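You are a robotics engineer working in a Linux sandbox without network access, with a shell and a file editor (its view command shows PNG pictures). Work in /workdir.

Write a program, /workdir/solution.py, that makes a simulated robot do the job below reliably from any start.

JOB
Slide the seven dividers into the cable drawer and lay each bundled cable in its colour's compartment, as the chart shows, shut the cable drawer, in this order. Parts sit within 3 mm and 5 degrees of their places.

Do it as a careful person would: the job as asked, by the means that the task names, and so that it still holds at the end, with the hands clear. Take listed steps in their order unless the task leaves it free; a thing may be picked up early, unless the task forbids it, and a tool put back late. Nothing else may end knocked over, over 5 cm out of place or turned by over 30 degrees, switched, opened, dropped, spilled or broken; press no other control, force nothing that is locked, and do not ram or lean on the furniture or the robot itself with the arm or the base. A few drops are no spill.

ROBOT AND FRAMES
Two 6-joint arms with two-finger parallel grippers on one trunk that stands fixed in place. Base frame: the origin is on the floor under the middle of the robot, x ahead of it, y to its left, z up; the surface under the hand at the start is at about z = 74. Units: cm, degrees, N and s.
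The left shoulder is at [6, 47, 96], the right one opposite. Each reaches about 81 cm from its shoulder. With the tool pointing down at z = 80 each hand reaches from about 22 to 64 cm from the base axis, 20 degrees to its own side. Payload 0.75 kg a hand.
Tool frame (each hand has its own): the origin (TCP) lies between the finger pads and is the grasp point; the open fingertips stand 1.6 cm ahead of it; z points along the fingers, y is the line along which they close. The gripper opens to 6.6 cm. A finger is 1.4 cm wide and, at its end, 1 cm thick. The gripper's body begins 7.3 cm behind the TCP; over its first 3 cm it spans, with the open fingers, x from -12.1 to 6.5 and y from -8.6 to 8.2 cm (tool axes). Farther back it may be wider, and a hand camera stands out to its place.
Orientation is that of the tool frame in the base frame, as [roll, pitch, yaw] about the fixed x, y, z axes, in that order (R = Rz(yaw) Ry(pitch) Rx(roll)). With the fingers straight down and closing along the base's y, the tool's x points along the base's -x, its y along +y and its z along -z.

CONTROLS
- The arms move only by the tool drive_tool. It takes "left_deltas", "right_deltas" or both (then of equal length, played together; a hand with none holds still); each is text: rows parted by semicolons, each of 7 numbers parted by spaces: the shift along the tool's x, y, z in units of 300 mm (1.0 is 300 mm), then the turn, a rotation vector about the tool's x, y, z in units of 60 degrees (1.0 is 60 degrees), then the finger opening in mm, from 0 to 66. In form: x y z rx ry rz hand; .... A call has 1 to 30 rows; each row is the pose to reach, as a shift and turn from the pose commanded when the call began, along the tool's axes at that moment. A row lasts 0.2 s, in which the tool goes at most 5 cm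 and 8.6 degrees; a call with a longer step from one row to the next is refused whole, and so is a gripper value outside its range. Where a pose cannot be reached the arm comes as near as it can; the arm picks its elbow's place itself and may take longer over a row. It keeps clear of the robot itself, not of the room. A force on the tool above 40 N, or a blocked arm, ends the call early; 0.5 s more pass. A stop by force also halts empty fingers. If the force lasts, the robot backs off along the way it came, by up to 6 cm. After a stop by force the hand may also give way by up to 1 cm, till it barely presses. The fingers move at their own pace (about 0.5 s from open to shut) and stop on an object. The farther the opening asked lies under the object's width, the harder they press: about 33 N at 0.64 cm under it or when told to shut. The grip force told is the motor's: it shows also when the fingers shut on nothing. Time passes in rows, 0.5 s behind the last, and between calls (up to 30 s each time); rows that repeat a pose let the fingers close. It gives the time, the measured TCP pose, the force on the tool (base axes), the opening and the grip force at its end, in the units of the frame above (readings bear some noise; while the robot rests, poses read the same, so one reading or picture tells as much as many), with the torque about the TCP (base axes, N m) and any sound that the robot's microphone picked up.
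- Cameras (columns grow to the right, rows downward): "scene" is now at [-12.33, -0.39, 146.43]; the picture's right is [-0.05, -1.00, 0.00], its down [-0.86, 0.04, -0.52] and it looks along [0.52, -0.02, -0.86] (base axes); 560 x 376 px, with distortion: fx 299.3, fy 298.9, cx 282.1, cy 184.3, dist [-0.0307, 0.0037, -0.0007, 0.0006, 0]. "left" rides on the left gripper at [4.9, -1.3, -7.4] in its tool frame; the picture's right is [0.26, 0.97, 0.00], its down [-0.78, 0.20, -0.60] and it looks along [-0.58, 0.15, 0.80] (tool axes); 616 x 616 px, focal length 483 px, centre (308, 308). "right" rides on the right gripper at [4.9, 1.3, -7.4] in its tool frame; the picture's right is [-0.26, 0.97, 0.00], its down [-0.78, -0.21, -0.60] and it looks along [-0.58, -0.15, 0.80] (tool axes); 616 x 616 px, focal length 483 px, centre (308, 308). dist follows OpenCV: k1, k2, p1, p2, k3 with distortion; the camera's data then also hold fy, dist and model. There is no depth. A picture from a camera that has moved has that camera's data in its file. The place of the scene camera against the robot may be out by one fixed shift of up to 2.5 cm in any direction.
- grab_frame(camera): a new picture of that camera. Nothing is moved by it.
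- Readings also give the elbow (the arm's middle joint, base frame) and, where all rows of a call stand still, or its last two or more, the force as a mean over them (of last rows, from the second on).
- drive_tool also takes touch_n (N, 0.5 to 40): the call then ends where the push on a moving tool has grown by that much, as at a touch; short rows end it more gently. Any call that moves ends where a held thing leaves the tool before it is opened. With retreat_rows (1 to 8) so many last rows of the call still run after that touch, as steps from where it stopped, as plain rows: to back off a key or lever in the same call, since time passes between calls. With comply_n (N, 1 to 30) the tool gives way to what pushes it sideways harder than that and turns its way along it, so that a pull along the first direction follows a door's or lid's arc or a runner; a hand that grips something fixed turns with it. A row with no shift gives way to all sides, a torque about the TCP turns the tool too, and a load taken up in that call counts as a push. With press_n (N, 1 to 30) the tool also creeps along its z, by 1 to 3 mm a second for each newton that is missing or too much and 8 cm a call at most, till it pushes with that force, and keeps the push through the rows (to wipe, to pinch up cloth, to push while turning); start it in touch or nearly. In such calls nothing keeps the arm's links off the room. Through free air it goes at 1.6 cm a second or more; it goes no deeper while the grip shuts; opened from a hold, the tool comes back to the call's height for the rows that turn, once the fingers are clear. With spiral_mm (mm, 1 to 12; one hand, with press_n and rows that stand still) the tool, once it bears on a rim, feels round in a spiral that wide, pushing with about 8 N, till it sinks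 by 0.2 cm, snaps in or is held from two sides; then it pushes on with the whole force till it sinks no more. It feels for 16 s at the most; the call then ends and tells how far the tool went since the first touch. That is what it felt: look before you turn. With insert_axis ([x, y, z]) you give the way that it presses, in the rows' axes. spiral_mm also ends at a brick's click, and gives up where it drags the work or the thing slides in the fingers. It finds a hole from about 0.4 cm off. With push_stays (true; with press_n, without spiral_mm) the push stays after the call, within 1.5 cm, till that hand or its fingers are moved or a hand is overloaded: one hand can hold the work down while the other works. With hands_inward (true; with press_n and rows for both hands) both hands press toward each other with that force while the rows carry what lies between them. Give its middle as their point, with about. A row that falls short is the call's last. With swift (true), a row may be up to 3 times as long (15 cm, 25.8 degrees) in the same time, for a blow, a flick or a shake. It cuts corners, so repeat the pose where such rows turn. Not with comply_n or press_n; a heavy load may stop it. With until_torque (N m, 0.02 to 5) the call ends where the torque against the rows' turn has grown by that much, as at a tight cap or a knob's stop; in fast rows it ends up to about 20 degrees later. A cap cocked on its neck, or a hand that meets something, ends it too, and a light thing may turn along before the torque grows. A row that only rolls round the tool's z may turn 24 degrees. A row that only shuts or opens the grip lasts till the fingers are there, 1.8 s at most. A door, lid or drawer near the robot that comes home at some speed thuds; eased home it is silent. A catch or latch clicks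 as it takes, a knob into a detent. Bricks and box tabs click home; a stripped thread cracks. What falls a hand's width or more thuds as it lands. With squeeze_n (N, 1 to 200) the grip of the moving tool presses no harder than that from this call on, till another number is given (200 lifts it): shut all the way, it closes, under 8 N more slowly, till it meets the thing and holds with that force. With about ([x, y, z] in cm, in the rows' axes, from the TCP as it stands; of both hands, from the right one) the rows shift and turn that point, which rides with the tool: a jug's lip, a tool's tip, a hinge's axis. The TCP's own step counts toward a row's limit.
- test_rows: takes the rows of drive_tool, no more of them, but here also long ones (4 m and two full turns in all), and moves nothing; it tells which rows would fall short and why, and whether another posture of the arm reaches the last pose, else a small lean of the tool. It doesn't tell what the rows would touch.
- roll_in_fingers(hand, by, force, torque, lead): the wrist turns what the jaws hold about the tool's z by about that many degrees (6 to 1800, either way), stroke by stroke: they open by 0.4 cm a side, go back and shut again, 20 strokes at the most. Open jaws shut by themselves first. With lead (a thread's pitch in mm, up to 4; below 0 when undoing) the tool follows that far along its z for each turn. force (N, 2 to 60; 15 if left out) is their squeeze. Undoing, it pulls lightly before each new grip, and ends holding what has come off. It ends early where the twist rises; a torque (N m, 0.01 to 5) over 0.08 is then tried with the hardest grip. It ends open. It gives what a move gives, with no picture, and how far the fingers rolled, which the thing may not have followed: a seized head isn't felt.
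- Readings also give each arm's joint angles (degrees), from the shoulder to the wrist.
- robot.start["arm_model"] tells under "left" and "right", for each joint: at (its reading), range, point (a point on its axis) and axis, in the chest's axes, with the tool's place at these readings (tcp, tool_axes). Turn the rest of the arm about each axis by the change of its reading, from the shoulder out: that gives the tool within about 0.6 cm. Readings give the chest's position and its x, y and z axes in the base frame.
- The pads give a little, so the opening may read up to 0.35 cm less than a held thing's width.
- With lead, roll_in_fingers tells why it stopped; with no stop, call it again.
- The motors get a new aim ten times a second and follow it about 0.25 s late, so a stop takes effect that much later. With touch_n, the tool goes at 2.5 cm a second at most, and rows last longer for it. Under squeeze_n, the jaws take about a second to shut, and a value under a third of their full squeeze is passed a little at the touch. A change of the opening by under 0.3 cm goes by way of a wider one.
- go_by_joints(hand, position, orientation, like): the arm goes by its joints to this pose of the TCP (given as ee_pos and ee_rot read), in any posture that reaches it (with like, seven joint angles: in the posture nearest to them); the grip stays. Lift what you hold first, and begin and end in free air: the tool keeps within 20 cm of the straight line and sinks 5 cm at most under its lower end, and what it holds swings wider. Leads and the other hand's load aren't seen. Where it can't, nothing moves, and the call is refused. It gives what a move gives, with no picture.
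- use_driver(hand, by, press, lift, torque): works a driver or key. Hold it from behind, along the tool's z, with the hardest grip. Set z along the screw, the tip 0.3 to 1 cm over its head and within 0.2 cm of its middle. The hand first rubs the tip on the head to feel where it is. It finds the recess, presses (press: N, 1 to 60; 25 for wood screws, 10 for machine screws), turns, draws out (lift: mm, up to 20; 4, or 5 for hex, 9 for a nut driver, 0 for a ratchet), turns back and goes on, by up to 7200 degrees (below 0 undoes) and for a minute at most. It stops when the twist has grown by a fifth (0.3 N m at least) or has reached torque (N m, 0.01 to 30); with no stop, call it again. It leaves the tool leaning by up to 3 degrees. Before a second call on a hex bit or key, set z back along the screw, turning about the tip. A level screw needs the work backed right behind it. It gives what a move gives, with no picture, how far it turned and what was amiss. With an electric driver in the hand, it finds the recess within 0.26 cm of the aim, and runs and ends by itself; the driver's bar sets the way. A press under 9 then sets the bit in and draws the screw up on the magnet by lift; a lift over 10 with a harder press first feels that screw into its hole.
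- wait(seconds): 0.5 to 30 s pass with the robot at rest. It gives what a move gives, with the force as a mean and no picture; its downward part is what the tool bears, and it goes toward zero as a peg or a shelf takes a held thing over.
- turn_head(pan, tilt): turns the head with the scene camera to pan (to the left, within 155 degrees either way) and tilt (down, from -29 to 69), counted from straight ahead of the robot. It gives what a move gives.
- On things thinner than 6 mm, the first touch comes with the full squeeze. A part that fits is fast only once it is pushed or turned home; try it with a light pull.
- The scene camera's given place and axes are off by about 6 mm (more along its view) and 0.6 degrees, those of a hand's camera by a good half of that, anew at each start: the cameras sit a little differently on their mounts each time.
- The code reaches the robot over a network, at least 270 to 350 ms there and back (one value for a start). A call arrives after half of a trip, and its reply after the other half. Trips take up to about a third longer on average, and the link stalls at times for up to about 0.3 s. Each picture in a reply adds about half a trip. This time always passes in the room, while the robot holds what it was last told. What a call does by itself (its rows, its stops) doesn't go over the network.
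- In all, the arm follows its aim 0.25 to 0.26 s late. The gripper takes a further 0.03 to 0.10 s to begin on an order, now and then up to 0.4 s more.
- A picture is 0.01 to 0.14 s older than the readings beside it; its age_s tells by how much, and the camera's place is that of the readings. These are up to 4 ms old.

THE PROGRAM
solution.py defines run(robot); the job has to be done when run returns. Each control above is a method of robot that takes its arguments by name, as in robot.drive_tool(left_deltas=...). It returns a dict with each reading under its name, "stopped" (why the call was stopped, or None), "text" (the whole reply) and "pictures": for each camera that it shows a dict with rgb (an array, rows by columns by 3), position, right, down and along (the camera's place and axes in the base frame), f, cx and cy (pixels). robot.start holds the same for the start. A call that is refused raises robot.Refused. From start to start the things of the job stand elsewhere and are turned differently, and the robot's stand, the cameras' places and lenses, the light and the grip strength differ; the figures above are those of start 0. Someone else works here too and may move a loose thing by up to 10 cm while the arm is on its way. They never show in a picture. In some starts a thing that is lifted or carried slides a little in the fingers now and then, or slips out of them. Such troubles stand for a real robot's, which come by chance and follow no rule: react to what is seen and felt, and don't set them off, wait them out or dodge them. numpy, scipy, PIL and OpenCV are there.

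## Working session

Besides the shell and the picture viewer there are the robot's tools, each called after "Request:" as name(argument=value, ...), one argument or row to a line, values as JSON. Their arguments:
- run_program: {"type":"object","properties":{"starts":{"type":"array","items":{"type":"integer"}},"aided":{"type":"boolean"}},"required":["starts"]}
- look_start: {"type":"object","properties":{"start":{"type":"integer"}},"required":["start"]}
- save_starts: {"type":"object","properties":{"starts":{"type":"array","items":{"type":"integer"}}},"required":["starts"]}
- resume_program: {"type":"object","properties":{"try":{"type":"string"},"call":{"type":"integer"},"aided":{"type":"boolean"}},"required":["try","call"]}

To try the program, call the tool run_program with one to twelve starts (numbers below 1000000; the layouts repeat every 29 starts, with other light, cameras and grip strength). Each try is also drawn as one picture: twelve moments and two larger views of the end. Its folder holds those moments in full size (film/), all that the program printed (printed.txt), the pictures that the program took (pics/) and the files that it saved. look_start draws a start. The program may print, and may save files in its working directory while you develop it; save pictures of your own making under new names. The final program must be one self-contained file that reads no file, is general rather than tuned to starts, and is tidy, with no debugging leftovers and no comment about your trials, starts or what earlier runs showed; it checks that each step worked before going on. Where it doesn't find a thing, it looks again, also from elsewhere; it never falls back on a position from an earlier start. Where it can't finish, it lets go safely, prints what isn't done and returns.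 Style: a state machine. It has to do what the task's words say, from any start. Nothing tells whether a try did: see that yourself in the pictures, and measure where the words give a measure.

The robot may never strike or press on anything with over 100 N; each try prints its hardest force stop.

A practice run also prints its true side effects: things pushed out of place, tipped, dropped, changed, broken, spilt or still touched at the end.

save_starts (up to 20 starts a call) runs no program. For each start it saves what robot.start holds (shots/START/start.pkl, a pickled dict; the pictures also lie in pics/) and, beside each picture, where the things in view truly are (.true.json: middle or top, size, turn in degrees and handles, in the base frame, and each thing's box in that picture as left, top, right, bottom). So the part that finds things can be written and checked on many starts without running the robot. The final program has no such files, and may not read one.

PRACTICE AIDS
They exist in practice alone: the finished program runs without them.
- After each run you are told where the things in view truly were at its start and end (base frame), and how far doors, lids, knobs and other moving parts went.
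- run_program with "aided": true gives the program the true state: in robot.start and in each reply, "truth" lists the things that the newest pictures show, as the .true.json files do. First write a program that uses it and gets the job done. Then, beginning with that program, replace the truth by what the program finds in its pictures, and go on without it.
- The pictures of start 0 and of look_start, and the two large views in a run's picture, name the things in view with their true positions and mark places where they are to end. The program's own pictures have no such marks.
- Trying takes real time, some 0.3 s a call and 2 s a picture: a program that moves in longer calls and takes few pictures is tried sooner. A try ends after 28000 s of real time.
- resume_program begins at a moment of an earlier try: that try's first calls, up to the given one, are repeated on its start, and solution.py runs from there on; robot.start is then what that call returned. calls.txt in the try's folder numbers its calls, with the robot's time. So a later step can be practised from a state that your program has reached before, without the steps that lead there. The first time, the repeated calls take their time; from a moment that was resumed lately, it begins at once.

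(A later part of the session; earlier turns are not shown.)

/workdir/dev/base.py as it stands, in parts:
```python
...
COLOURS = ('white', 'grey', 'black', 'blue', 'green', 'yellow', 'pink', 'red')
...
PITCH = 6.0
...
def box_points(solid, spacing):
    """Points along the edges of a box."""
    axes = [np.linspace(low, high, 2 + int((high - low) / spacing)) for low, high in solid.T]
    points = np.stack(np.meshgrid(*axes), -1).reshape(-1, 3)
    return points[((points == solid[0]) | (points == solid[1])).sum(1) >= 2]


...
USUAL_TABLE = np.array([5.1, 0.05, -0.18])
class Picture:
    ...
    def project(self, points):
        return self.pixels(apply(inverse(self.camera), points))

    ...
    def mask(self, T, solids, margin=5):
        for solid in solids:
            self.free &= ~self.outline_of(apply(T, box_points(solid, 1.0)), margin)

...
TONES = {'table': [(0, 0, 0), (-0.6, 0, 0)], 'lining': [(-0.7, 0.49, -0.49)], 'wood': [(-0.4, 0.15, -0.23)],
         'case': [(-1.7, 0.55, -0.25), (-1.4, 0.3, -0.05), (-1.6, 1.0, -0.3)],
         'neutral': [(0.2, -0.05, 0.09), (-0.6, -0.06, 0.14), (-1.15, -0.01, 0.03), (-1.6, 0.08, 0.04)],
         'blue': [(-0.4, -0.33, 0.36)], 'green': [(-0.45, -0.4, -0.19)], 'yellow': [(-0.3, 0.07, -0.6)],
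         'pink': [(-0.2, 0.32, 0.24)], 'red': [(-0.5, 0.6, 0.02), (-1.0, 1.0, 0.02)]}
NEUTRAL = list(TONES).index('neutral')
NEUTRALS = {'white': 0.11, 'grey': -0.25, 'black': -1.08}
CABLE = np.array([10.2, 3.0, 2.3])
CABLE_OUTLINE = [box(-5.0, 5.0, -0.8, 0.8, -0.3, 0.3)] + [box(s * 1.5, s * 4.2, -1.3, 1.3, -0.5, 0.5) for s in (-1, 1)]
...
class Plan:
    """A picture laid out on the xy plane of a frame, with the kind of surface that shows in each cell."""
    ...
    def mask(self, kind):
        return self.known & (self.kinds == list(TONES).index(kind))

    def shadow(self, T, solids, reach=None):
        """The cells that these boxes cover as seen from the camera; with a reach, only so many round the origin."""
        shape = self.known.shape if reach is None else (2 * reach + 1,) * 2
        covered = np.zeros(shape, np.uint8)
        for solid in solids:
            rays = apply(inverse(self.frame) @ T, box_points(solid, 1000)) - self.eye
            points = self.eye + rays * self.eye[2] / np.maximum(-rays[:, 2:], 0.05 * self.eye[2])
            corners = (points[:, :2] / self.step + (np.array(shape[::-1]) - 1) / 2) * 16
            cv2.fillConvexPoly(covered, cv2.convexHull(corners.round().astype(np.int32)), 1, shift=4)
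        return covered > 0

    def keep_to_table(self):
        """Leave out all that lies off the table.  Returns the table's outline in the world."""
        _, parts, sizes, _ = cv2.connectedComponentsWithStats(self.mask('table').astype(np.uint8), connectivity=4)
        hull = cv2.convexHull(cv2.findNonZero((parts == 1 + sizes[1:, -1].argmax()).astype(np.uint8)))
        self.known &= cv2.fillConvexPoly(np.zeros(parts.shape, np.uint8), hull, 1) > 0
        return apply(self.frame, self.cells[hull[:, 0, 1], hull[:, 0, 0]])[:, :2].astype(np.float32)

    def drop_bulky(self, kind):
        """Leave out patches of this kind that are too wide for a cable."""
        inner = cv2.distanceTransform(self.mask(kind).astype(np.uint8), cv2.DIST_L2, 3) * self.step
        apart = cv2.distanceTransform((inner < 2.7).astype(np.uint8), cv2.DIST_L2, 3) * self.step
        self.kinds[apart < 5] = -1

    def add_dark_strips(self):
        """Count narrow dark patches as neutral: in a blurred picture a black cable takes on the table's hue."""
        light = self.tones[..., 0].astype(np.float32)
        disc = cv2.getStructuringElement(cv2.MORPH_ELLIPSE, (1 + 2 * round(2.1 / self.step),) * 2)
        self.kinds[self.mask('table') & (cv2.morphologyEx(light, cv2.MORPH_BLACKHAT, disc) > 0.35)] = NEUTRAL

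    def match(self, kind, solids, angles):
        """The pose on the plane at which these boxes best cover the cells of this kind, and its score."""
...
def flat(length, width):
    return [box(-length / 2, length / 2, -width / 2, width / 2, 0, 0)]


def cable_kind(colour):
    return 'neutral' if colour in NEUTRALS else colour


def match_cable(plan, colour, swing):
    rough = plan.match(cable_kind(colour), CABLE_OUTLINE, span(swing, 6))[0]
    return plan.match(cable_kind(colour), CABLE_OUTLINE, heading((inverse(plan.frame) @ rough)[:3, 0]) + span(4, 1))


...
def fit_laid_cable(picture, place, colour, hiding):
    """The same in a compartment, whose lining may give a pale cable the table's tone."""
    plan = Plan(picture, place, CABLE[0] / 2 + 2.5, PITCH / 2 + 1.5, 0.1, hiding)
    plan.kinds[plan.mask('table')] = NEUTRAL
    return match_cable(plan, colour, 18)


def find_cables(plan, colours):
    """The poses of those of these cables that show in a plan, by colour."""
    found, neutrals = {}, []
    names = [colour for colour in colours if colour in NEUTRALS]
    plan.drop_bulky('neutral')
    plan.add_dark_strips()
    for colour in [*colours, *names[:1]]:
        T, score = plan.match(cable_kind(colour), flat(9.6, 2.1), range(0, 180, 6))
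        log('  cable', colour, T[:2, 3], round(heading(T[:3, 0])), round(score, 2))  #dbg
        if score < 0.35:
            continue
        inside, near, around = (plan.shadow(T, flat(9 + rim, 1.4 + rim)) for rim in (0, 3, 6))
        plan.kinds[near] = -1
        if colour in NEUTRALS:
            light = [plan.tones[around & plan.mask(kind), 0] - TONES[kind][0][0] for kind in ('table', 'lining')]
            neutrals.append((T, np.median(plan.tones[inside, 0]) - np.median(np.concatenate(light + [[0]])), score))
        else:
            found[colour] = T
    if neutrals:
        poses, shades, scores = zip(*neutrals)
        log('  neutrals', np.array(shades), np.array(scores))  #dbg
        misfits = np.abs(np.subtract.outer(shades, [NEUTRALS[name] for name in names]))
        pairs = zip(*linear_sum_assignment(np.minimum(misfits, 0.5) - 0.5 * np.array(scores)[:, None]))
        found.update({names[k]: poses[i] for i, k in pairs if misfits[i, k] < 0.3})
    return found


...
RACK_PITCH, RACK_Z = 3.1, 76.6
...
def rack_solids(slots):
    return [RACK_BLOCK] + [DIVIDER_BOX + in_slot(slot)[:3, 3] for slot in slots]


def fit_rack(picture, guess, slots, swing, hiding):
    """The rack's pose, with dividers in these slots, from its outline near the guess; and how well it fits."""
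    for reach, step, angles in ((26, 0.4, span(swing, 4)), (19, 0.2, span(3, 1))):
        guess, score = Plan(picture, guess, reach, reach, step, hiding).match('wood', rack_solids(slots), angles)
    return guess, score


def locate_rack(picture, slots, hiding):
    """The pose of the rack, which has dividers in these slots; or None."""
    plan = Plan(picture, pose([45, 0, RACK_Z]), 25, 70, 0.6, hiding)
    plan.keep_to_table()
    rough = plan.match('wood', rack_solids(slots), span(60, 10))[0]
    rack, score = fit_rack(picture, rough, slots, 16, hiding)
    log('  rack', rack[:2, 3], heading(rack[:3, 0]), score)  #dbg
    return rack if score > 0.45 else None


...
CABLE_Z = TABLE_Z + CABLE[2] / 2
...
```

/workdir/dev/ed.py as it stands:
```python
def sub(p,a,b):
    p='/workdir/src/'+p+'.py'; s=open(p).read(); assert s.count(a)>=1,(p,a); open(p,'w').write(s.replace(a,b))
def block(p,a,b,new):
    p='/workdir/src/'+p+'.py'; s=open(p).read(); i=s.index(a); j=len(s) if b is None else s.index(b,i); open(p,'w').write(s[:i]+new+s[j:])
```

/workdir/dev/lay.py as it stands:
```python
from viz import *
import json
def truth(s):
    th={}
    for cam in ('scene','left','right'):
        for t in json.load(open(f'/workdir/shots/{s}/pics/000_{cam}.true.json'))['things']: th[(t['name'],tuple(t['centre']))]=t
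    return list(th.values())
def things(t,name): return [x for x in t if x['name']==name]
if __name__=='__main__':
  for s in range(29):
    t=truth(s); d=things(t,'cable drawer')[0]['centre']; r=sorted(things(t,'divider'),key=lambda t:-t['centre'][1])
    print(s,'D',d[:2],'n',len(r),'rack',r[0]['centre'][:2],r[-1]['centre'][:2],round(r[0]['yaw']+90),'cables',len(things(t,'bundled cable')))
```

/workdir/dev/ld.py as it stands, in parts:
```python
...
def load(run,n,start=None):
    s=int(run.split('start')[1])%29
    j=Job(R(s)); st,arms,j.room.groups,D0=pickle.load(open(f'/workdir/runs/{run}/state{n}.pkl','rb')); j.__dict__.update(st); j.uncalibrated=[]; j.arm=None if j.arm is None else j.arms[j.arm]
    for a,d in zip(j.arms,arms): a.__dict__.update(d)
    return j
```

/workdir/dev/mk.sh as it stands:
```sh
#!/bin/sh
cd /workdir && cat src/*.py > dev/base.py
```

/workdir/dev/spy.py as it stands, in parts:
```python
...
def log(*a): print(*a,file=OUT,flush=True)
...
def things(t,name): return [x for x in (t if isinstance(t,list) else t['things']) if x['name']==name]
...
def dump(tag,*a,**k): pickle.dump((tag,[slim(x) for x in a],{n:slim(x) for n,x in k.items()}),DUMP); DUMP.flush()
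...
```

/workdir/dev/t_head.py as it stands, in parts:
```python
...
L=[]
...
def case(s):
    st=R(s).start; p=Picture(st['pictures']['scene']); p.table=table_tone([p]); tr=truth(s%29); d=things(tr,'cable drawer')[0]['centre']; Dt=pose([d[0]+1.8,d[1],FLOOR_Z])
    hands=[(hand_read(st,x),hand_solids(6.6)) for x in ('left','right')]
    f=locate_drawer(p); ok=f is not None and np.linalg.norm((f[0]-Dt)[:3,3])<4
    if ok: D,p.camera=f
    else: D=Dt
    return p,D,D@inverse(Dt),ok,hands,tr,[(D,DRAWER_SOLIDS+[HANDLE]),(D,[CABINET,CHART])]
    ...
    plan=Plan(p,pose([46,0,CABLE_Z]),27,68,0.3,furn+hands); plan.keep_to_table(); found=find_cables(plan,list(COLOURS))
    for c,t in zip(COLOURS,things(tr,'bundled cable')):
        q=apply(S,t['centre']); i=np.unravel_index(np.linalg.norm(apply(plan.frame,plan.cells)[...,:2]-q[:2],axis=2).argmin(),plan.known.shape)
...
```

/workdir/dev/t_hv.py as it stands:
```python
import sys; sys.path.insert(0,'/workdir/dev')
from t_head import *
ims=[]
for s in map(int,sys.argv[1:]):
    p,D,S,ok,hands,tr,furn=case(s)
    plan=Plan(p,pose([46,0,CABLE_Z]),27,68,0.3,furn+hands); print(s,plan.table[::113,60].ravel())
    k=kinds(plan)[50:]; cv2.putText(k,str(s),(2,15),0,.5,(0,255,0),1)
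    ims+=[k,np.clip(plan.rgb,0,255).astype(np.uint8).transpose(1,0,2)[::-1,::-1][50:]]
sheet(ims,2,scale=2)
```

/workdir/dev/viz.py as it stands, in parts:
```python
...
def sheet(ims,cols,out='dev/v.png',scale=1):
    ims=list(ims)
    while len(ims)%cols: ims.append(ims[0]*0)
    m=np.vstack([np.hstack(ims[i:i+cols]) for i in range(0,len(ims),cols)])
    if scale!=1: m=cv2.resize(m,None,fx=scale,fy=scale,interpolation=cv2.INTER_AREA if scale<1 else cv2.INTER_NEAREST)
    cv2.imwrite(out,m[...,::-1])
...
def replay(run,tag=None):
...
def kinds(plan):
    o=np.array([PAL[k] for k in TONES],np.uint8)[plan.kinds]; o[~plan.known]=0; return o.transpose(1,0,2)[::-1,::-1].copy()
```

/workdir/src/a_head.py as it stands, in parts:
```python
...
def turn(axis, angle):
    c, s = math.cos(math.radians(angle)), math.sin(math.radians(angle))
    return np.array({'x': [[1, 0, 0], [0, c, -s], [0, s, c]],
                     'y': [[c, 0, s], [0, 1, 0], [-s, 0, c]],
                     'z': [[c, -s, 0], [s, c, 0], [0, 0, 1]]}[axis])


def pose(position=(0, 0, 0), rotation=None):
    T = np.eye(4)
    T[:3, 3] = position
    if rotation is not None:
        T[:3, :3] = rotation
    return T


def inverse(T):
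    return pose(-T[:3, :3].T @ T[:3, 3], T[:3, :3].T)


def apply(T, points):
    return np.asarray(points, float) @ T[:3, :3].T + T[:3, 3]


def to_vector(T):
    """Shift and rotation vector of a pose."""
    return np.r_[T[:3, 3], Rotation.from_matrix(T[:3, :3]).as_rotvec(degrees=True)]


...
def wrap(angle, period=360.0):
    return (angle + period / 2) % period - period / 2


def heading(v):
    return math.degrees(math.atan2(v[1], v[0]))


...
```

```bash
cd /workdir; cat > dev/t_g.py <<'E'
import sys; sys.path.insert(0,'/workdir/dev')
from fake import *
N=pickle.load(open('/tmp/neutral.pkl','rb'))
out={}
for run,a in N:
    p,guess,colour,hiding=a; p.table=USUAL_TABLE
    plan = Plan(p, guess, CABLE[0] / 2 + 3.5, CABLE[1] / 2 + 5.5, 0.1, hiding); plan.drop_bulky('neutral')
    T,score=match_cable(plan,colour,24)
    ins=plan.shadow(T,CABLE_OUTLINE)&plan.mask('neutral'); near=plan.shadow(T,flat(11,4)); around=plan.shadow(T,flat(15,8))&~near&plan.mask('table')
    l=plan.tones[...,0]
    if score<.35 or ins.sum()<50 or around.sum()<50: print(run,colour,score,ins.sum(),around.sum()); continue
    out.setdefault(colour,[]).append([np.percentile(l[ins],q)-np.percentile(l[around],q2) for q,q2 in ((50,50),(75,50),(75,75),(90,90))])
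for c,v in out.items():
    print(c,len(v)); print(np.percentile(v,[0,5,25,50,75,95,100],axis=0).T.round(2))
E
python3 dev/t_g.py
```

```text
031_start131 white 0.2023544 739 1728
031_start131 white 0.21528207 795 1707
031_start131 white 0.044093937 188 1860
031_start131 white 0.23296349 1051 2280
031_start131 white 0.07943946 419 2679
grey 35
[[-1.02 -0.93 -0.77 -0.58 -0.48 -0.24 -0.04]
 [-0.85 -0.67 -0.46 -0.32 -0.22 -0.06  0.2 ]
 [-0.89 -0.77 -0.6  -0.48 -0.32 -0.1  -0.02]
 [-0.74 -0.54 -0.41 -0.3  -0.2  -0.06  0.09]]
white 29
[[-0.33 -0.3  -0.12 -0.03  0.04  0.14  0.16]
 [-0.16 -0.08  0.05  0.18  0.25  0.34  0.35]
 [-0.26 -0.21 -0.07  0.02  0.12  0.23  0.28]
 [-0.2  -0.13  0.02  0.08  0.19  0.32  0.33]]
black 27
[[-1.46 -1.43 -1.34 -1.29 -1.25 -1.18 -1.16]
 [-1.2  -1.17 -1.12 -1.06 -0.98 -0.93 -0.83]
 [-1.27 -1.26 -1.23 -1.16 -1.1  -1.   -0.9 ]
 [-1.13 -1.1  -1.04 -1.01 -0.93 -0.78 -0.77]]
```

```bash
cd /workdir; cat > dev/t_g.py <<'E'
import sys; sys.path.insert(0,'/workdir/dev')
from fake import *
N=pickle.load(open('/tmp/neutral.pkl','rb'))
out={}
for run,a in N:
    p,guess,colour,hiding=a; p.table=USUAL_TABLE
    if colour=='black': continue
    plan = Plan(p, guess, CABLE[0] / 2 + 3.5, CABLE[1] / 2 + 5.5, 0.1, hiding); plan.drop_bulky('neutral')
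    T,score=match_cable(plan,colour,24)
    ins=plan.shadow(T,CABLE_OUTLINE)&plan.mask('neutral'); near=plan.shadow(T,flat(11,4)); around=plan.shadow(T,flat(15,8))&~near&plan.mask('table')
    l=plan.tones[...,0]
    if score<.35 or ins.sum()<50 or around.sum()<50: continue
    v=[np.percentile(l[ins],q)-np.percentile(l[around],q2) for q,q2 in ((50,50),(75,50),(75,75),(90,90))]
    im=np.clip(plan.rgb,0,255).astype(np.uint8).copy(); cv2.putText(im,f'{run[9:]} {colour[0]} {v[2]:.2f} {v[3]:.2f}',(1,12),0,.45,(0,160,0),1); cv2.putText(im,'%.2f %.2f'%tuple(np.median(plan.tones[ins],0)[1:]),(1,130),0,.45,(0,160,0),1)
    out.setdefault(colour,[]).append((v[2],im))
ims=[x[1] for x in sorted(out['grey'],key=lambda x:-x[0])[:16]]+[x[1] for x in sorted(out['white'],key=lambda x:x[0])[:16]]
sheet(ims,8)
E
python3 dev/t_g.py
```

```text
(no output)
```

View /workdir/dev/v.png

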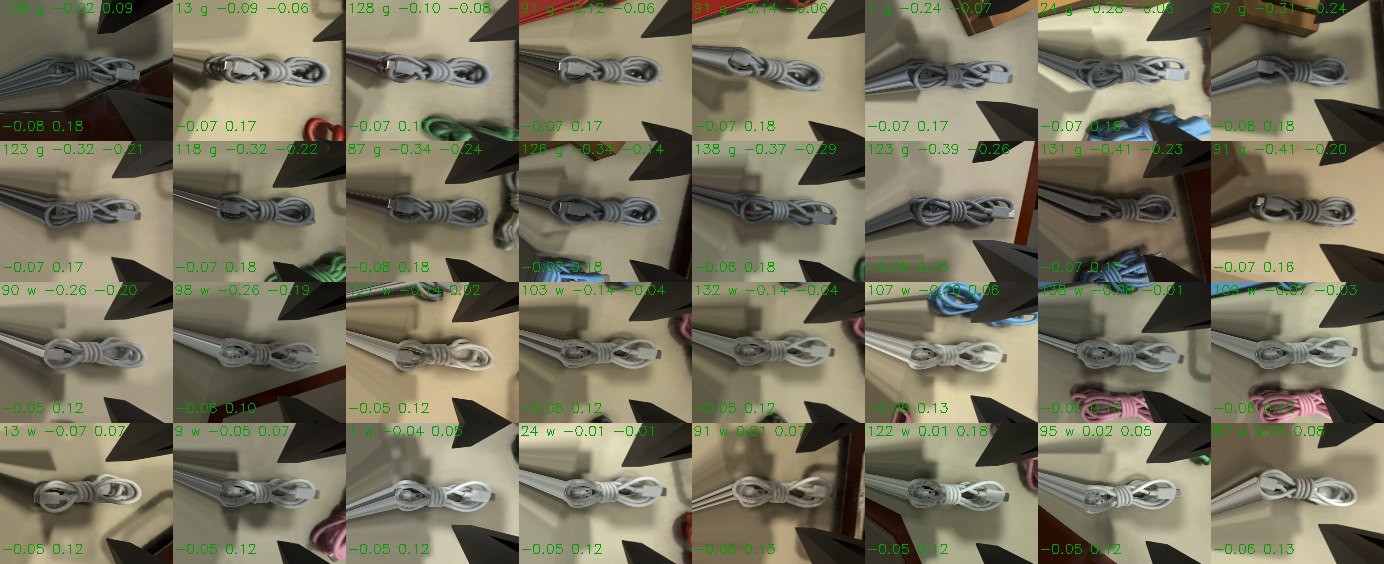

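```bash
cd /workdir; cat > dev/t_g.py <<'E'
import sys; sys.path.insert(0,'/workdir/dev')
from fake import *
N=pickle.load(open('/tmp/neutral.pkl','rb'))
out={}
for run,a in N:
    p,guess,colour,hiding=a; p.table=USUAL_TABLE
    plan = Plan(p, guess, CABLE[0] / 2 + 3.5, CABLE[1] / 2 + 5.5, 0.1, hiding); plan.drop_bulky('neutral')
    T,score=match_cable(plan,colour,24)
    ins=plan.shadow(T,CABLE_OUTLINE)&plan.mask('neutral'); near=plan.shadow(T,flat(11,4)); around=plan.shadow(T,flat(15,8))&~near&plan.mask('table')
    l=plan.tones[...,0]
    if score<.35 or ins.sum()<50 or around.sum()<50: continue
    b=ins&(l>np.median(l[ins]))
    t=np.median(plan.tones[b],0); t2=np.median(plan.tones[around],0)
    out.setdefault(colour,[]).append(np.r_[t-t2,t[2]-t[1],t[2]-t[1]-t2[2]+t2[1],np.percentile(l[ins],90)-np.percentile(l[around],90)])
np.set_printoptions(precision=3)
for c,v in out.items():
    print(c,len(v)); print(np.percentile(v,[0,5,25,50,75,95,100],axis=0).T)
im=np.zeros((500,600,3),np.uint8)
for c,v in out.items():
    for x in v: cv2.circle(im,(int(400+250*x[5]),int(450-1500*x[3])),3,dict(white=(255,255,255),grey=(0,200,255),black=(255,0,0))[c],-1)
sheet([im],1)
E
python3 dev/t_g.py
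```

```text
grey 35
[[-0.845 -0.666 -0.462 -0.323 -0.218 -0.055  0.196]
 [-0.081 -0.08  -0.076 -0.074 -0.073 -0.07  -0.065]
 [ 0.153  0.156  0.169  0.176  0.181  0.187  0.191]
 [ 0.219  0.228  0.242  0.251  0.255  0.263  0.266]
 [ 0.217  0.227  0.241  0.248  0.257  0.267  0.271]
 [-0.737 -0.537 -0.412 -0.296 -0.204 -0.055  0.086]]
white 29
[[-0.156 -0.083  0.053  0.182  0.248  0.337  0.348]
 [-0.063 -0.059 -0.056 -0.054 -0.051 -0.048 -0.045]
 [ 0.109  0.121  0.13   0.136  0.142  0.149  0.16 ]
 [ 0.163  0.169  0.182  0.186  0.193  0.197  0.221]
 [ 0.16   0.169  0.184  0.191  0.196  0.205  0.223]
 [-0.198 -0.13   0.015  0.075  0.185  0.319  0.334]]
black 27
[[-1.202 -1.168 -1.116 -1.064 -0.981 -0.931 -0.83 ]
 [-0.084 -0.07  -0.044 -0.037 -0.034 -0.031 -0.027]
 [ 0.126  0.126  0.132  0.139  0.144  0.158  0.162]
 [ 0.152  0.159  0.166  0.176  0.186  0.218  0.245]
 [ 0.154  0.157  0.165  0.177  0.183  0.219  0.245]
 [-1.127 -1.103 -1.041 -1.006 -0.928 -0.783 -0.769]]
```

View /workdir/dev/v.png

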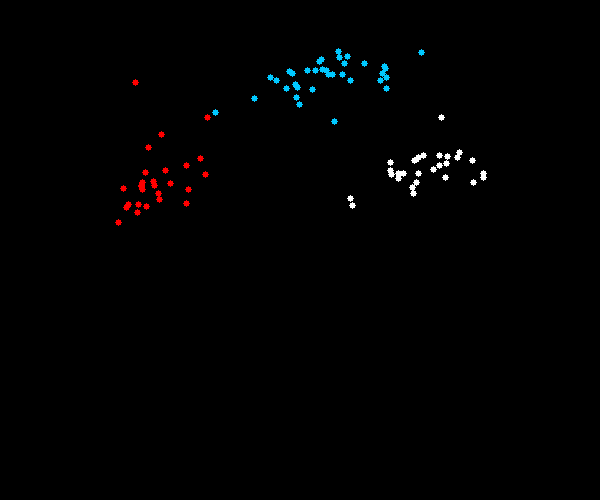

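```bash
cd /workdir; cat > dev/t_g.py <<'E'
import sys; sys.path.insert(0,'/workdir/dev')
from t_head import *
out=[]
for s in range(1000+int(sys.argv[1]),1100,2):
    p,D,S,ok,hands,tr,furn=case(s)
    if not ok: continue
    plan=Plan(p,pose([46,0,CABLE_Z]),27,68,0.3,furn+hands); plan.keep_to_table()
    out.append((s,plan,S,tr))
pickle.dump(out,open(f'/tmp/plans{sys.argv[1]}.pkl','wb'))
E
python3 dev/t_g.py 0 & python3 dev/t_g.py 1; wait; ls -la /tmp/plans*.pkl
cat > dev/t_g2.py <<'E'
import sys; sys.path.insert(0,'/workdir/dev')
from t_head import *
P=pickle.load(open('/tmp/plans0.pkl','rb'))+pickle.load(open('/tmp/plans1.pkl','rb'))
out={}
for s,plan,S,tr in P:
    for c,t in zip(COLOURS[:2],things(tr,'bundled cable')):
        G=S@pose([*t['centre'][:2],CABLE_Z],turn('z',t['yaw']))
        pl=copy.copy(plan); pl.known=plan.known&plan.shadow(G,flat(14,6))
        T,score=pl.match('neutral',flat(9.6,2.1),[heading(G[:3,0])])
        if score<.35: continue
        inside, near, around = (plan.shadow(T, flat(9 + rim, 1.4 + rim)) for rim in (0, 3, 6))
        tb=plan.tones[around&~near&plan.mask('table')]
        a=np.median(plan.tones[inside&plan.known],0); b=np.median(tb,0)
        out.setdefault(c,[]).append([a[0]-b[0],a[2]-a[1],a[2]-a[1]-b[2]+b[1],s])
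im=np.zeros((500,900,3),np.uint8)
for c,v in out.items():
    for x in v: cv2.circle(im,(int(500+700*x[0]),int(480-1500*x[2])),3,dict(white=(255,255,255),grey=(0,200,255),black=(255,0,0))[c],-1)
sheet([im],1)
W={x[3]:x for x in out['white']}; d=np.array([np.subtract(W[x[3]],x) for x in out['grey'] if x[3] in W])
np.set_printoptions(precision=3)
print(np.percentile(d,[0,2,10,50,90,98,100],axis=0).T[:3])
for k in (0,1,2,3,4): e=d[:,0]-k*d[:,2]; print(k,e.mean()/e.std(),e.min()/e.std())
for c,v in out.items(): v=np.array(v); print(c,np.percentile(np.c_[v[:,:3],v[:,0]-3*v[:,2]],[0,2,10,50,90,98,100],axis=0).T)
E
python3 dev/t_g2.py
```

```text
-rw-r--r-- 1 agent agent 375450904 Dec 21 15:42 /tmp/plans0.pkl
-rw-r--r-- 1 agent agent 360126369 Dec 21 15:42 /tmp/plans1.pkl
[[ 0.074  0.084  0.263  0.368  0.504  0.604  0.689]
 [-0.094 -0.091 -0.081 -0.059 -0.03  -0.013  0.026]
 [-0.102 -0.092 -0.08  -0.058 -0.027 -0.009  0.035]]
0 3.4313693085990384 0.6675184025923692
1 3.9422227295505743 1.2259502203100971
2 4.289011556799659 1.7207717741050628
3 4.4662916040235645 2.0612029243549075
4 4.511345937323315 1.880446380109014
white [[-0.124 -0.02   0.087  0.16   0.232  0.309  0.372]
 [ 0.139  0.147  0.155  0.174  0.196  0.215  0.251]
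 [ 0.139  0.149  0.156  0.177  0.197  0.216  0.255]
 [-0.635 -0.545 -0.456 -0.36  -0.299 -0.253 -0.22 ]]
grey [[-0.492 -0.399 -0.317 -0.221 -0.111 -0.047  0.052]
 [ 0.192  0.203  0.212  0.231  0.26   0.283  0.291]
 [ 0.192  0.199  0.208  0.231  0.262  0.279  0.291]
 [-1.181 -1.119 -1.044 -0.905 -0.821 -0.742 -0.652]]
```

View /workdir/dev/v.png

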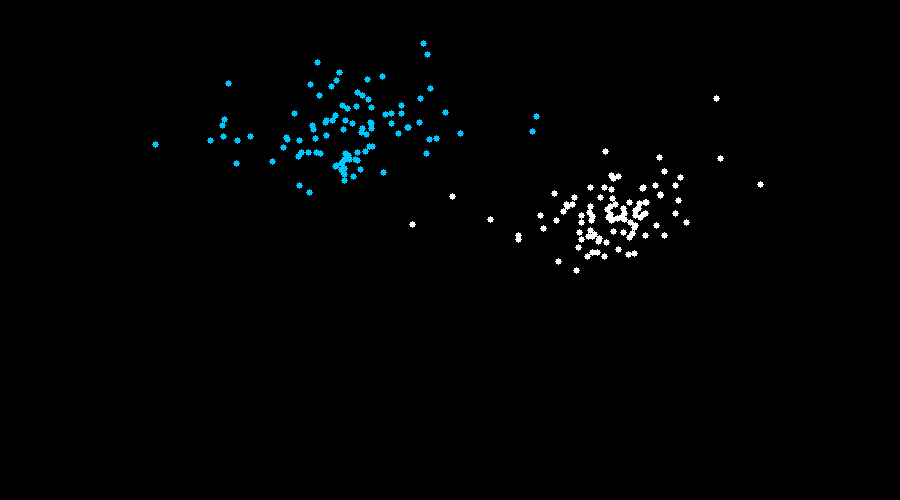

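```bash
cd /workdir; python3 - <<'E'
import sys; sys.path.insert(0,'dev')
from ed import *
sub('f_z_colour',"NEUTRALS = {'white': 0.11, 'grey': -0.25, 'black': -1.08}","NEUTRALS = {'white': (0.16, 0.18), 'grey': (-0.22, 0.235), 'black': (-1.08, 0.08)}")
block('f_z_colour','def find_cables(',None,'''def shade_of(plan, T):
    """How much lighter than its surroundings the cable at this pose is, and how much more blue than red."""
    inside, around = (plan.shadow(T, flat(9 + rim, 1.4 + rim)) for rim in (0, 6))
    light, red, blue = np.median(plan.tones[inside], axis=0)
    beside = [plan.tones[around & plan.mask(kind), 0] - TONES[kind][0][0] for kind in ('table', 'lining')]
    return light - np.median(np.concatenate(beside + [[0]])), blue - red


def find_cables(plan, colours):
    """The poses of those of these cables that show in a plan, by colour."""
    found, neutrals = {}, []
    names = [colour for colour in colours if colour in NEUTRALS]
    plan.drop_bulky('neutral')
    plan.add_dark_strips()
    for colour in [*colours, *names[:1] * 2]:
        T, score = plan.match(cable_kind(colour), flat(9.6, 2.1), range(0, 180, 6))
        log('  cable', colour, T[:2, 3], round(heading(T[:3, 0])), round(score, 2))  #dbg
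        if score < (0.35 if colour in NEUTRALS else 0.25):
            continue
        plan.kinds[plan.shadow(T, flat(12, 4.4))] = -1
        if colour in NEUTRALS:
            neutrals.append((T, shade_of(plan, T), score))
        else:
            found[colour] = T
    if neutrals:
        poses, shades, scores = map(np.array, zip(*neutrals))
        log('  neutrals', shades.T, scores)  #dbg
        misfits = np.linalg.norm((shades[:, None] - [NEUTRALS[name] for name in names]) * [1, 3], axis=2)
        pairs = zip(*linear_sum_assignment(np.minimum(misfits, 0.6) - 0.5 * scores[:, None]))
        found.update({names[k]: poses[i] for i, k in pairs if misfits[i, k] < 0.42})
    return found
''')
E
sh dev/mk.sh
cat > dev/t_g2.py <<'E'
import sys; sys.path.insert(0,'/workdir/dev')
from t_head import *
P=pickle.load(open(f'/tmp/plans{sys.argv[1]}.pkl','rb'))
out=[]
for s,plan,S,tr in P:
    L.clear(); found=find_cables(plan,list(NEUTRALS))
    n=[a for a in L if a[0]=='  neutrals'][0]; cs=[a for a in L if a[0]=='  cable' and a[4]>=0.35]
    T=[apply(S,t['centre'])[:2] for t in things(tr,'bundled cable')[:3]]
    for a,sh,sc in zip(cs,n[1].T,n[2]):
        d=np.linalg.norm(T-a[2],axis=1); out.append((s,d.argmin() if d.min()<2.5 else 3,*sh,sc))
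    for c,t in zip(NEUTRALS,T):
        if c not in found or np.linalg.norm(found[c][:2,3]-t)>1.8: print(s,c,n[1:],flush=True)
pickle.dump(out,open(f'/tmp/sh{sys.argv[1]}.pkl','wb'))
E
python3 dev/t_g2.py 0 & python3 dev/t_g2.py 1; wait
python3 - <<'E'
import sys; sys.path.insert(0,'/workdir/dev')
from viz import *
A=np.array(pickle.load(open('/tmp/sh0.pkl','rb'))+pickle.load(open('/tmp/sh1.pkl','rb')))
im=np.zeros((600,1100,3),np.uint8)
for s,k,a,b,sc in A: cv2.circle(im,(int(900+450*a),int(450-1350*b)),int(1+5*sc),[(255,255,255),(0,200,255),(255,0,0),(0,255,0)][int(k)],1)
for c,(a,b) in NEUTRALS.items(): cv2.circle(im,(int(900+450*a),int(450-1350*b)),int(450*.42),(90,90,90),1)
sheet([im],1)
print(A[(A[:,1]==3)&(A[:,2]>-1.45)])
E
```

```text
1015 white (array([[-0.2 , -1.12, -0.27, -1.74, -2.05],
       [ 0.21,  0.07,  0.13,  0.01,  0.06]]), array([0.9 , 0.89, 0.75, 0.67, 0.37], dtype=float32))
1030 black (array([[-0.13, -1.27,  0.17, -0.  , -1.46],
       [ 0.24,  0.21,  0.2 ,  0.1 ,  0.06]]), array([0.93, 0.92, 0.9 , 0.72, 0.52], dtype=float32))
[[1030.      3.     -0.      0.1     0.72]
 [1036.      3.     -1.13    0.11    0.43]
 [1052.      3.     -1.29    0.01    0.67]
 [1062.      3.      0.13    0.08    0.75]
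 [1072.      3.     -1.35    0.09    0.74]
 [1072.      3.     -1.24    0.18    0.72]
 [1007.      3.     -1.11    0.13    0.38]
 [1019.      3.     -1.44    0.14    0.51]
 [1023.      3.     -0.74   -0.05    0.38]
 [1031.      3.     -1.25   -0.08    0.5 ]
 [1035.      3.     -1.16    0.16    0.37]
 [1043.      3.     -1.15    0.19    0.75]
 [1095.      3.     -1.38    0.08    0.62]]
```

View /workdir/dev/v.png

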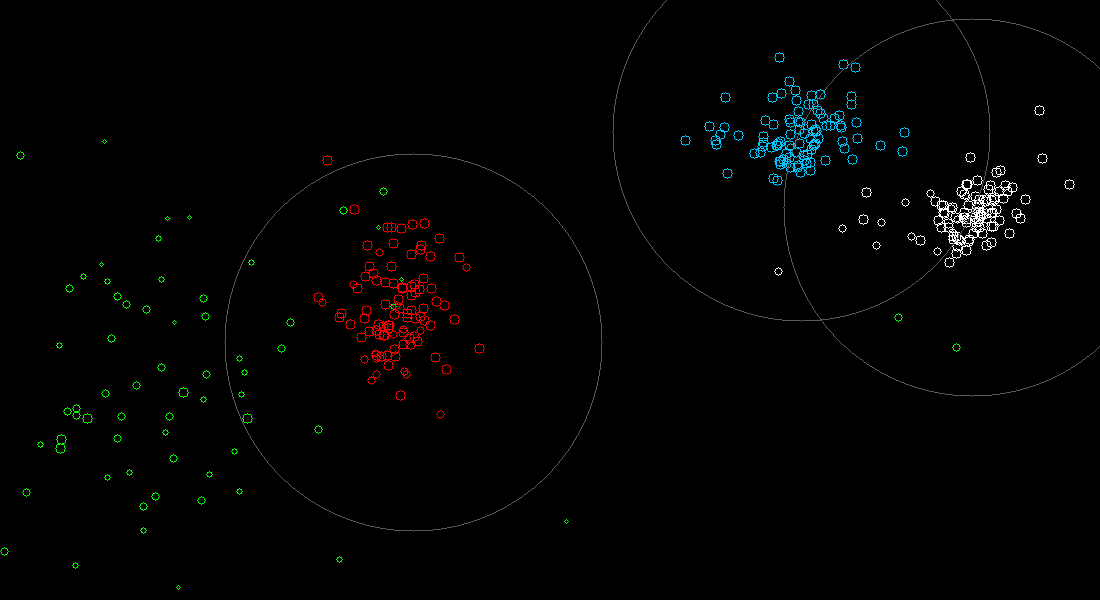

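```bash
cd /workdir; rm /tmp/plans?.pkl; python3 - <<'E'
import sys; sys.path.insert(0,'dev')
from ed import *
sub('f_z_colour',"'black': (-1.08, 0.08)}","'black': (-1.12, 0.11)}")
sub('f_z_colour',"np.minimum(misfits, 0.6)","np.minimum(misfits, 0.55)")
sub('f_z_colour',"misfits[i, k] < 0.42","misfits[i, k] < 0.55")
E
sh dev/mk.sh; python3 dev/t_hv.py 1071 1089
```

```text
1071 [ 4.96  0.19 -0.32  4.96  0.14 -0.27  4.96  0.11 -0.24  4.96  0.11 -0.24  4.96  0.09 -0.24]
1089 [ 4.99  0.24 -0.36  4.99  0.18 -0.33  4.99  0.15 -0.29  4.99  0.15 -0.3   4.99  0.13 -0.31]
```

View /workdir/dev/v.png

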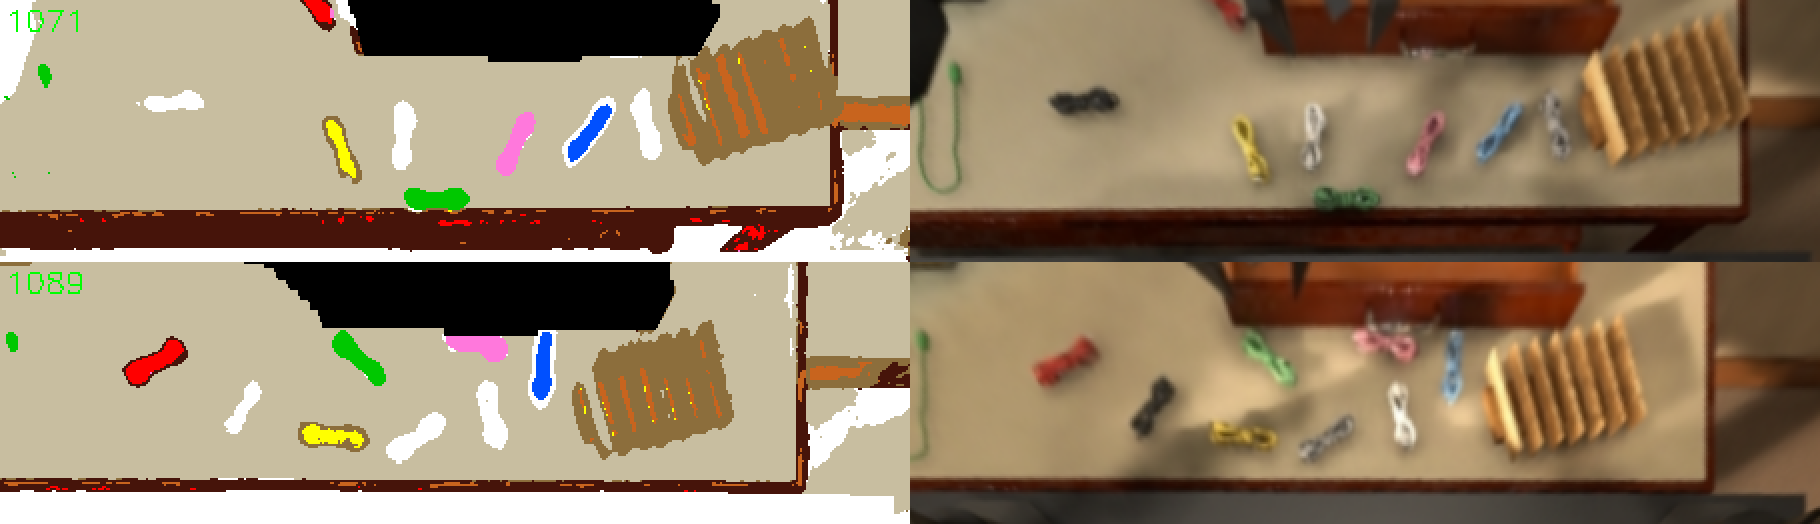

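```bash
cd /workdir; python3 - <<'E'
import sys; sys.path.insert(0,'dev')
from ed import *
sub('f_z_colour','''    def shadow(self, T''','''    def count_as(self, kind, other):
        """Treat cells of the other kind as being of this kind."""
        self.kinds[self.mask(other)] = list(TONES).index(kind)
        return self

    def shadow(self, T''')
sub('f_z_colour','''    plan = Plan(picture, place, CABLE[0] / 2 + 2.5, PITCH / 2 + 1.5, 0.1, hiding)
    plan.kinds[plan.mask('table')] = NEUTRAL
''','''    plan = Plan(picture, place, CABLE[0] / 2 + 2.5, PITCH / 2 + 1.5, 0.1, hiding).count_as('neutral', 'table')
''')
sub('f_zz_scene','''        guess, score = Plan(picture, guess, reach, reach, step, hiding).match('wood', rack_solids(slots), angles)
''','''        plan = Plan(picture, guess, reach, reach, step, hiding).count_as('wood', 'lining')
        guess, score = plan.match('wood', rack_solids(slots), angles)
''')
sub('f_zz_scene',"plan = Plan(picture, pose([45, 0, RACK_Z]), 25, 70, 0.6, hiding)\n","plan = Plan(picture, pose([45, 0, RACK_Z]), 25, 70, 0.6, hiding).count_as('wood', 'lining')\n")
E
sh dev/mk.sh; cat > dev/t_g.py <<'E'
import sys; sys.path.insert(0,'/workdir/dev')
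from t_head import *
A=[]
for s in range(1000+int(sys.argv[1]),1100,2):
    L.clear(); p,D,S,ok,hands,tr,furn=case(s)
    if not ok: continue
    rack=locate_rack(p,range(7),furn); r=things(tr,'divider'); Rt=S@pose(np.mean([x['centre'] for x in r],0),turn('z',r[0]['yaw']+90))
    rs=[a[3] for a in L if a[0]=='  rack'][0]
    if rack is None: print(s,'none',rs); continue
    v=to_vector(inverse(Rt)@rack); v[5]=wrap(v[5],180); A.append([*v[[0,1,5]],rs])
print(np.percentile(A,[0,5,50,95,100],axis=0).T)
B=[]
for r in sorted(glob.glob('runs/03*'))[int(sys.argv[1])::2]:
    for t,a,k in replay(r[5:],'fit_rack'):
        if a[3]!=8: continue
        a[0].table=USUAL_TABLE
        T,s=fit_rack(*a); ca=Plan.count_as; Plan.count_as=lambda s,*a:s; T0,s0=fit_rack(*a); Plan.count_as=ca
        B.append([*to_vector(inverse(T0)@T)[[0,1,5]],s,s0])
print(np.percentile(B,[0,5,50,95,100],axis=0).T)
E
python3 dev/t_g.py 0 > /tmp/a0 & python3 dev/t_g.py 1 >/tmp/a1; wait; cat /tmp/a0 /tmp/a1
```

```text
[[-0.53 -0.36 -0.14  0.11  0.23]
 [-0.41 -0.35  0.02  0.26  0.32]
 [-3.38 -2.36 -0.83  0.78  1.63]
 [ 0.7   0.73  0.84  0.88  0.9 ]]
[[-0.58  0.    0.    0.    0.2 ]
 [-1.04  0.    0.    0.    0.2 ]
 [-2.    0.    0.    0.    6.  ]
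 [ 0.56  0.61  0.77  0.89  0.9 ]
 [ 0.5   0.58  0.75  0.87  0.88]]
[[-0.47 -0.33 -0.16  0.21  0.44]
 [-0.49 -0.31  0.04  0.3   1.15]
 [-2.63 -2.3  -0.99  0.53  1.09]
 [ 0.71  0.73  0.83  0.88  0.89]]
[[-0.61  0.    0.    0.    0.2 ]
 [-1.57 -0.    0.    0.    0.2 ]
 [-1.   -0.85  0.    0.    7.  ]
 [ 0.53  0.61  0.78  0.9   0.92]
 [ 0.5   0.57  0.76  0.88  0.9 ]]
```

```bash
cd /workdir; cat > dev/t_g.py <<'E'
import sys; sys.path.insert(0,'/workdir/dev')
from t_head import *
B=[]
for r in sorted(glob.glob('runs/03*'))[int(sys.argv[1])::2]:
    for t,a,k in replay(r[5:],'fit_rack'):
        if a[3]!=8: continue
        a[0].table=USUAL_TABLE
        T,s=fit_rack(*a); ca=Plan.count_as; Plan.count_as=lambda s,*a:s; T0,s0=fit_rack(*a); Plan.count_as=ca
        v=to_vector(inverse(T0)@T)
        if np.abs(v[:2]).max()>.45 or abs(v[5])>1.5:
            print(r,a[2],v[[0,1,5]],s,s0,to_vector(inverse(a[1])@T)[[0,1,5]])
            p=a[0]; o=np.clip(p.rgb,0,255).astype(np.uint8)
            for X,c in ((T,(0,255,0)),(T0,(0,0,255))):
                for so in rack_solids(a[2])[:2]:
                    cv2.polylines(o,[cv2.convexHull(p.project(apply(X,box_points(so,1000))).round().astype(np.int32))],True,c,1)
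            B.append(o)
pickle.dump(B,open(f'/tmp/b{sys.argv[1]}.pkl','wb'))
E
python3 dev/t_g.py 0 > /tmp/a0 & python3 dev/t_g.py 1 >/tmp/a1; wait; cat /tmp/a0 /tmp/a1; python3 - <<'E'
import sys; sys.path.insert(0,'/workdir/dev')
from viz import *
sheet((pickle.load(open('/tmp/b0.pkl','rb'))+pickle.load(open('/tmp/b1.pkl','rb')))[:8],4,scale=.7)
E
```

```text
runs/030_start109 [5, 6] [ 0.01 -0.6   3.  ] 0.65855193 0.67164624 [ 0.  -0.4  2. ]
runs/030_start109 [6] [-0.58 -1.04  6.  ] 0.5842311 0.49832058 [-0.4  -0.83  5.  ]
runs/030_start90 [5, 6] [ 0.   0.2 -2. ] 0.7231458 0.73169297 [ 0.   0.2 -1. ]
runs/031_start138 [6] [-0.4 -1.2  5. ] 0.5768218 0.49615532 [-0.4 -1.2  5. ]
runs/031_start138 [6] [-0.61 -1.57  7.  ] 0.5276352 0.50366366 [-0.46 -1.15  5.  ]
```

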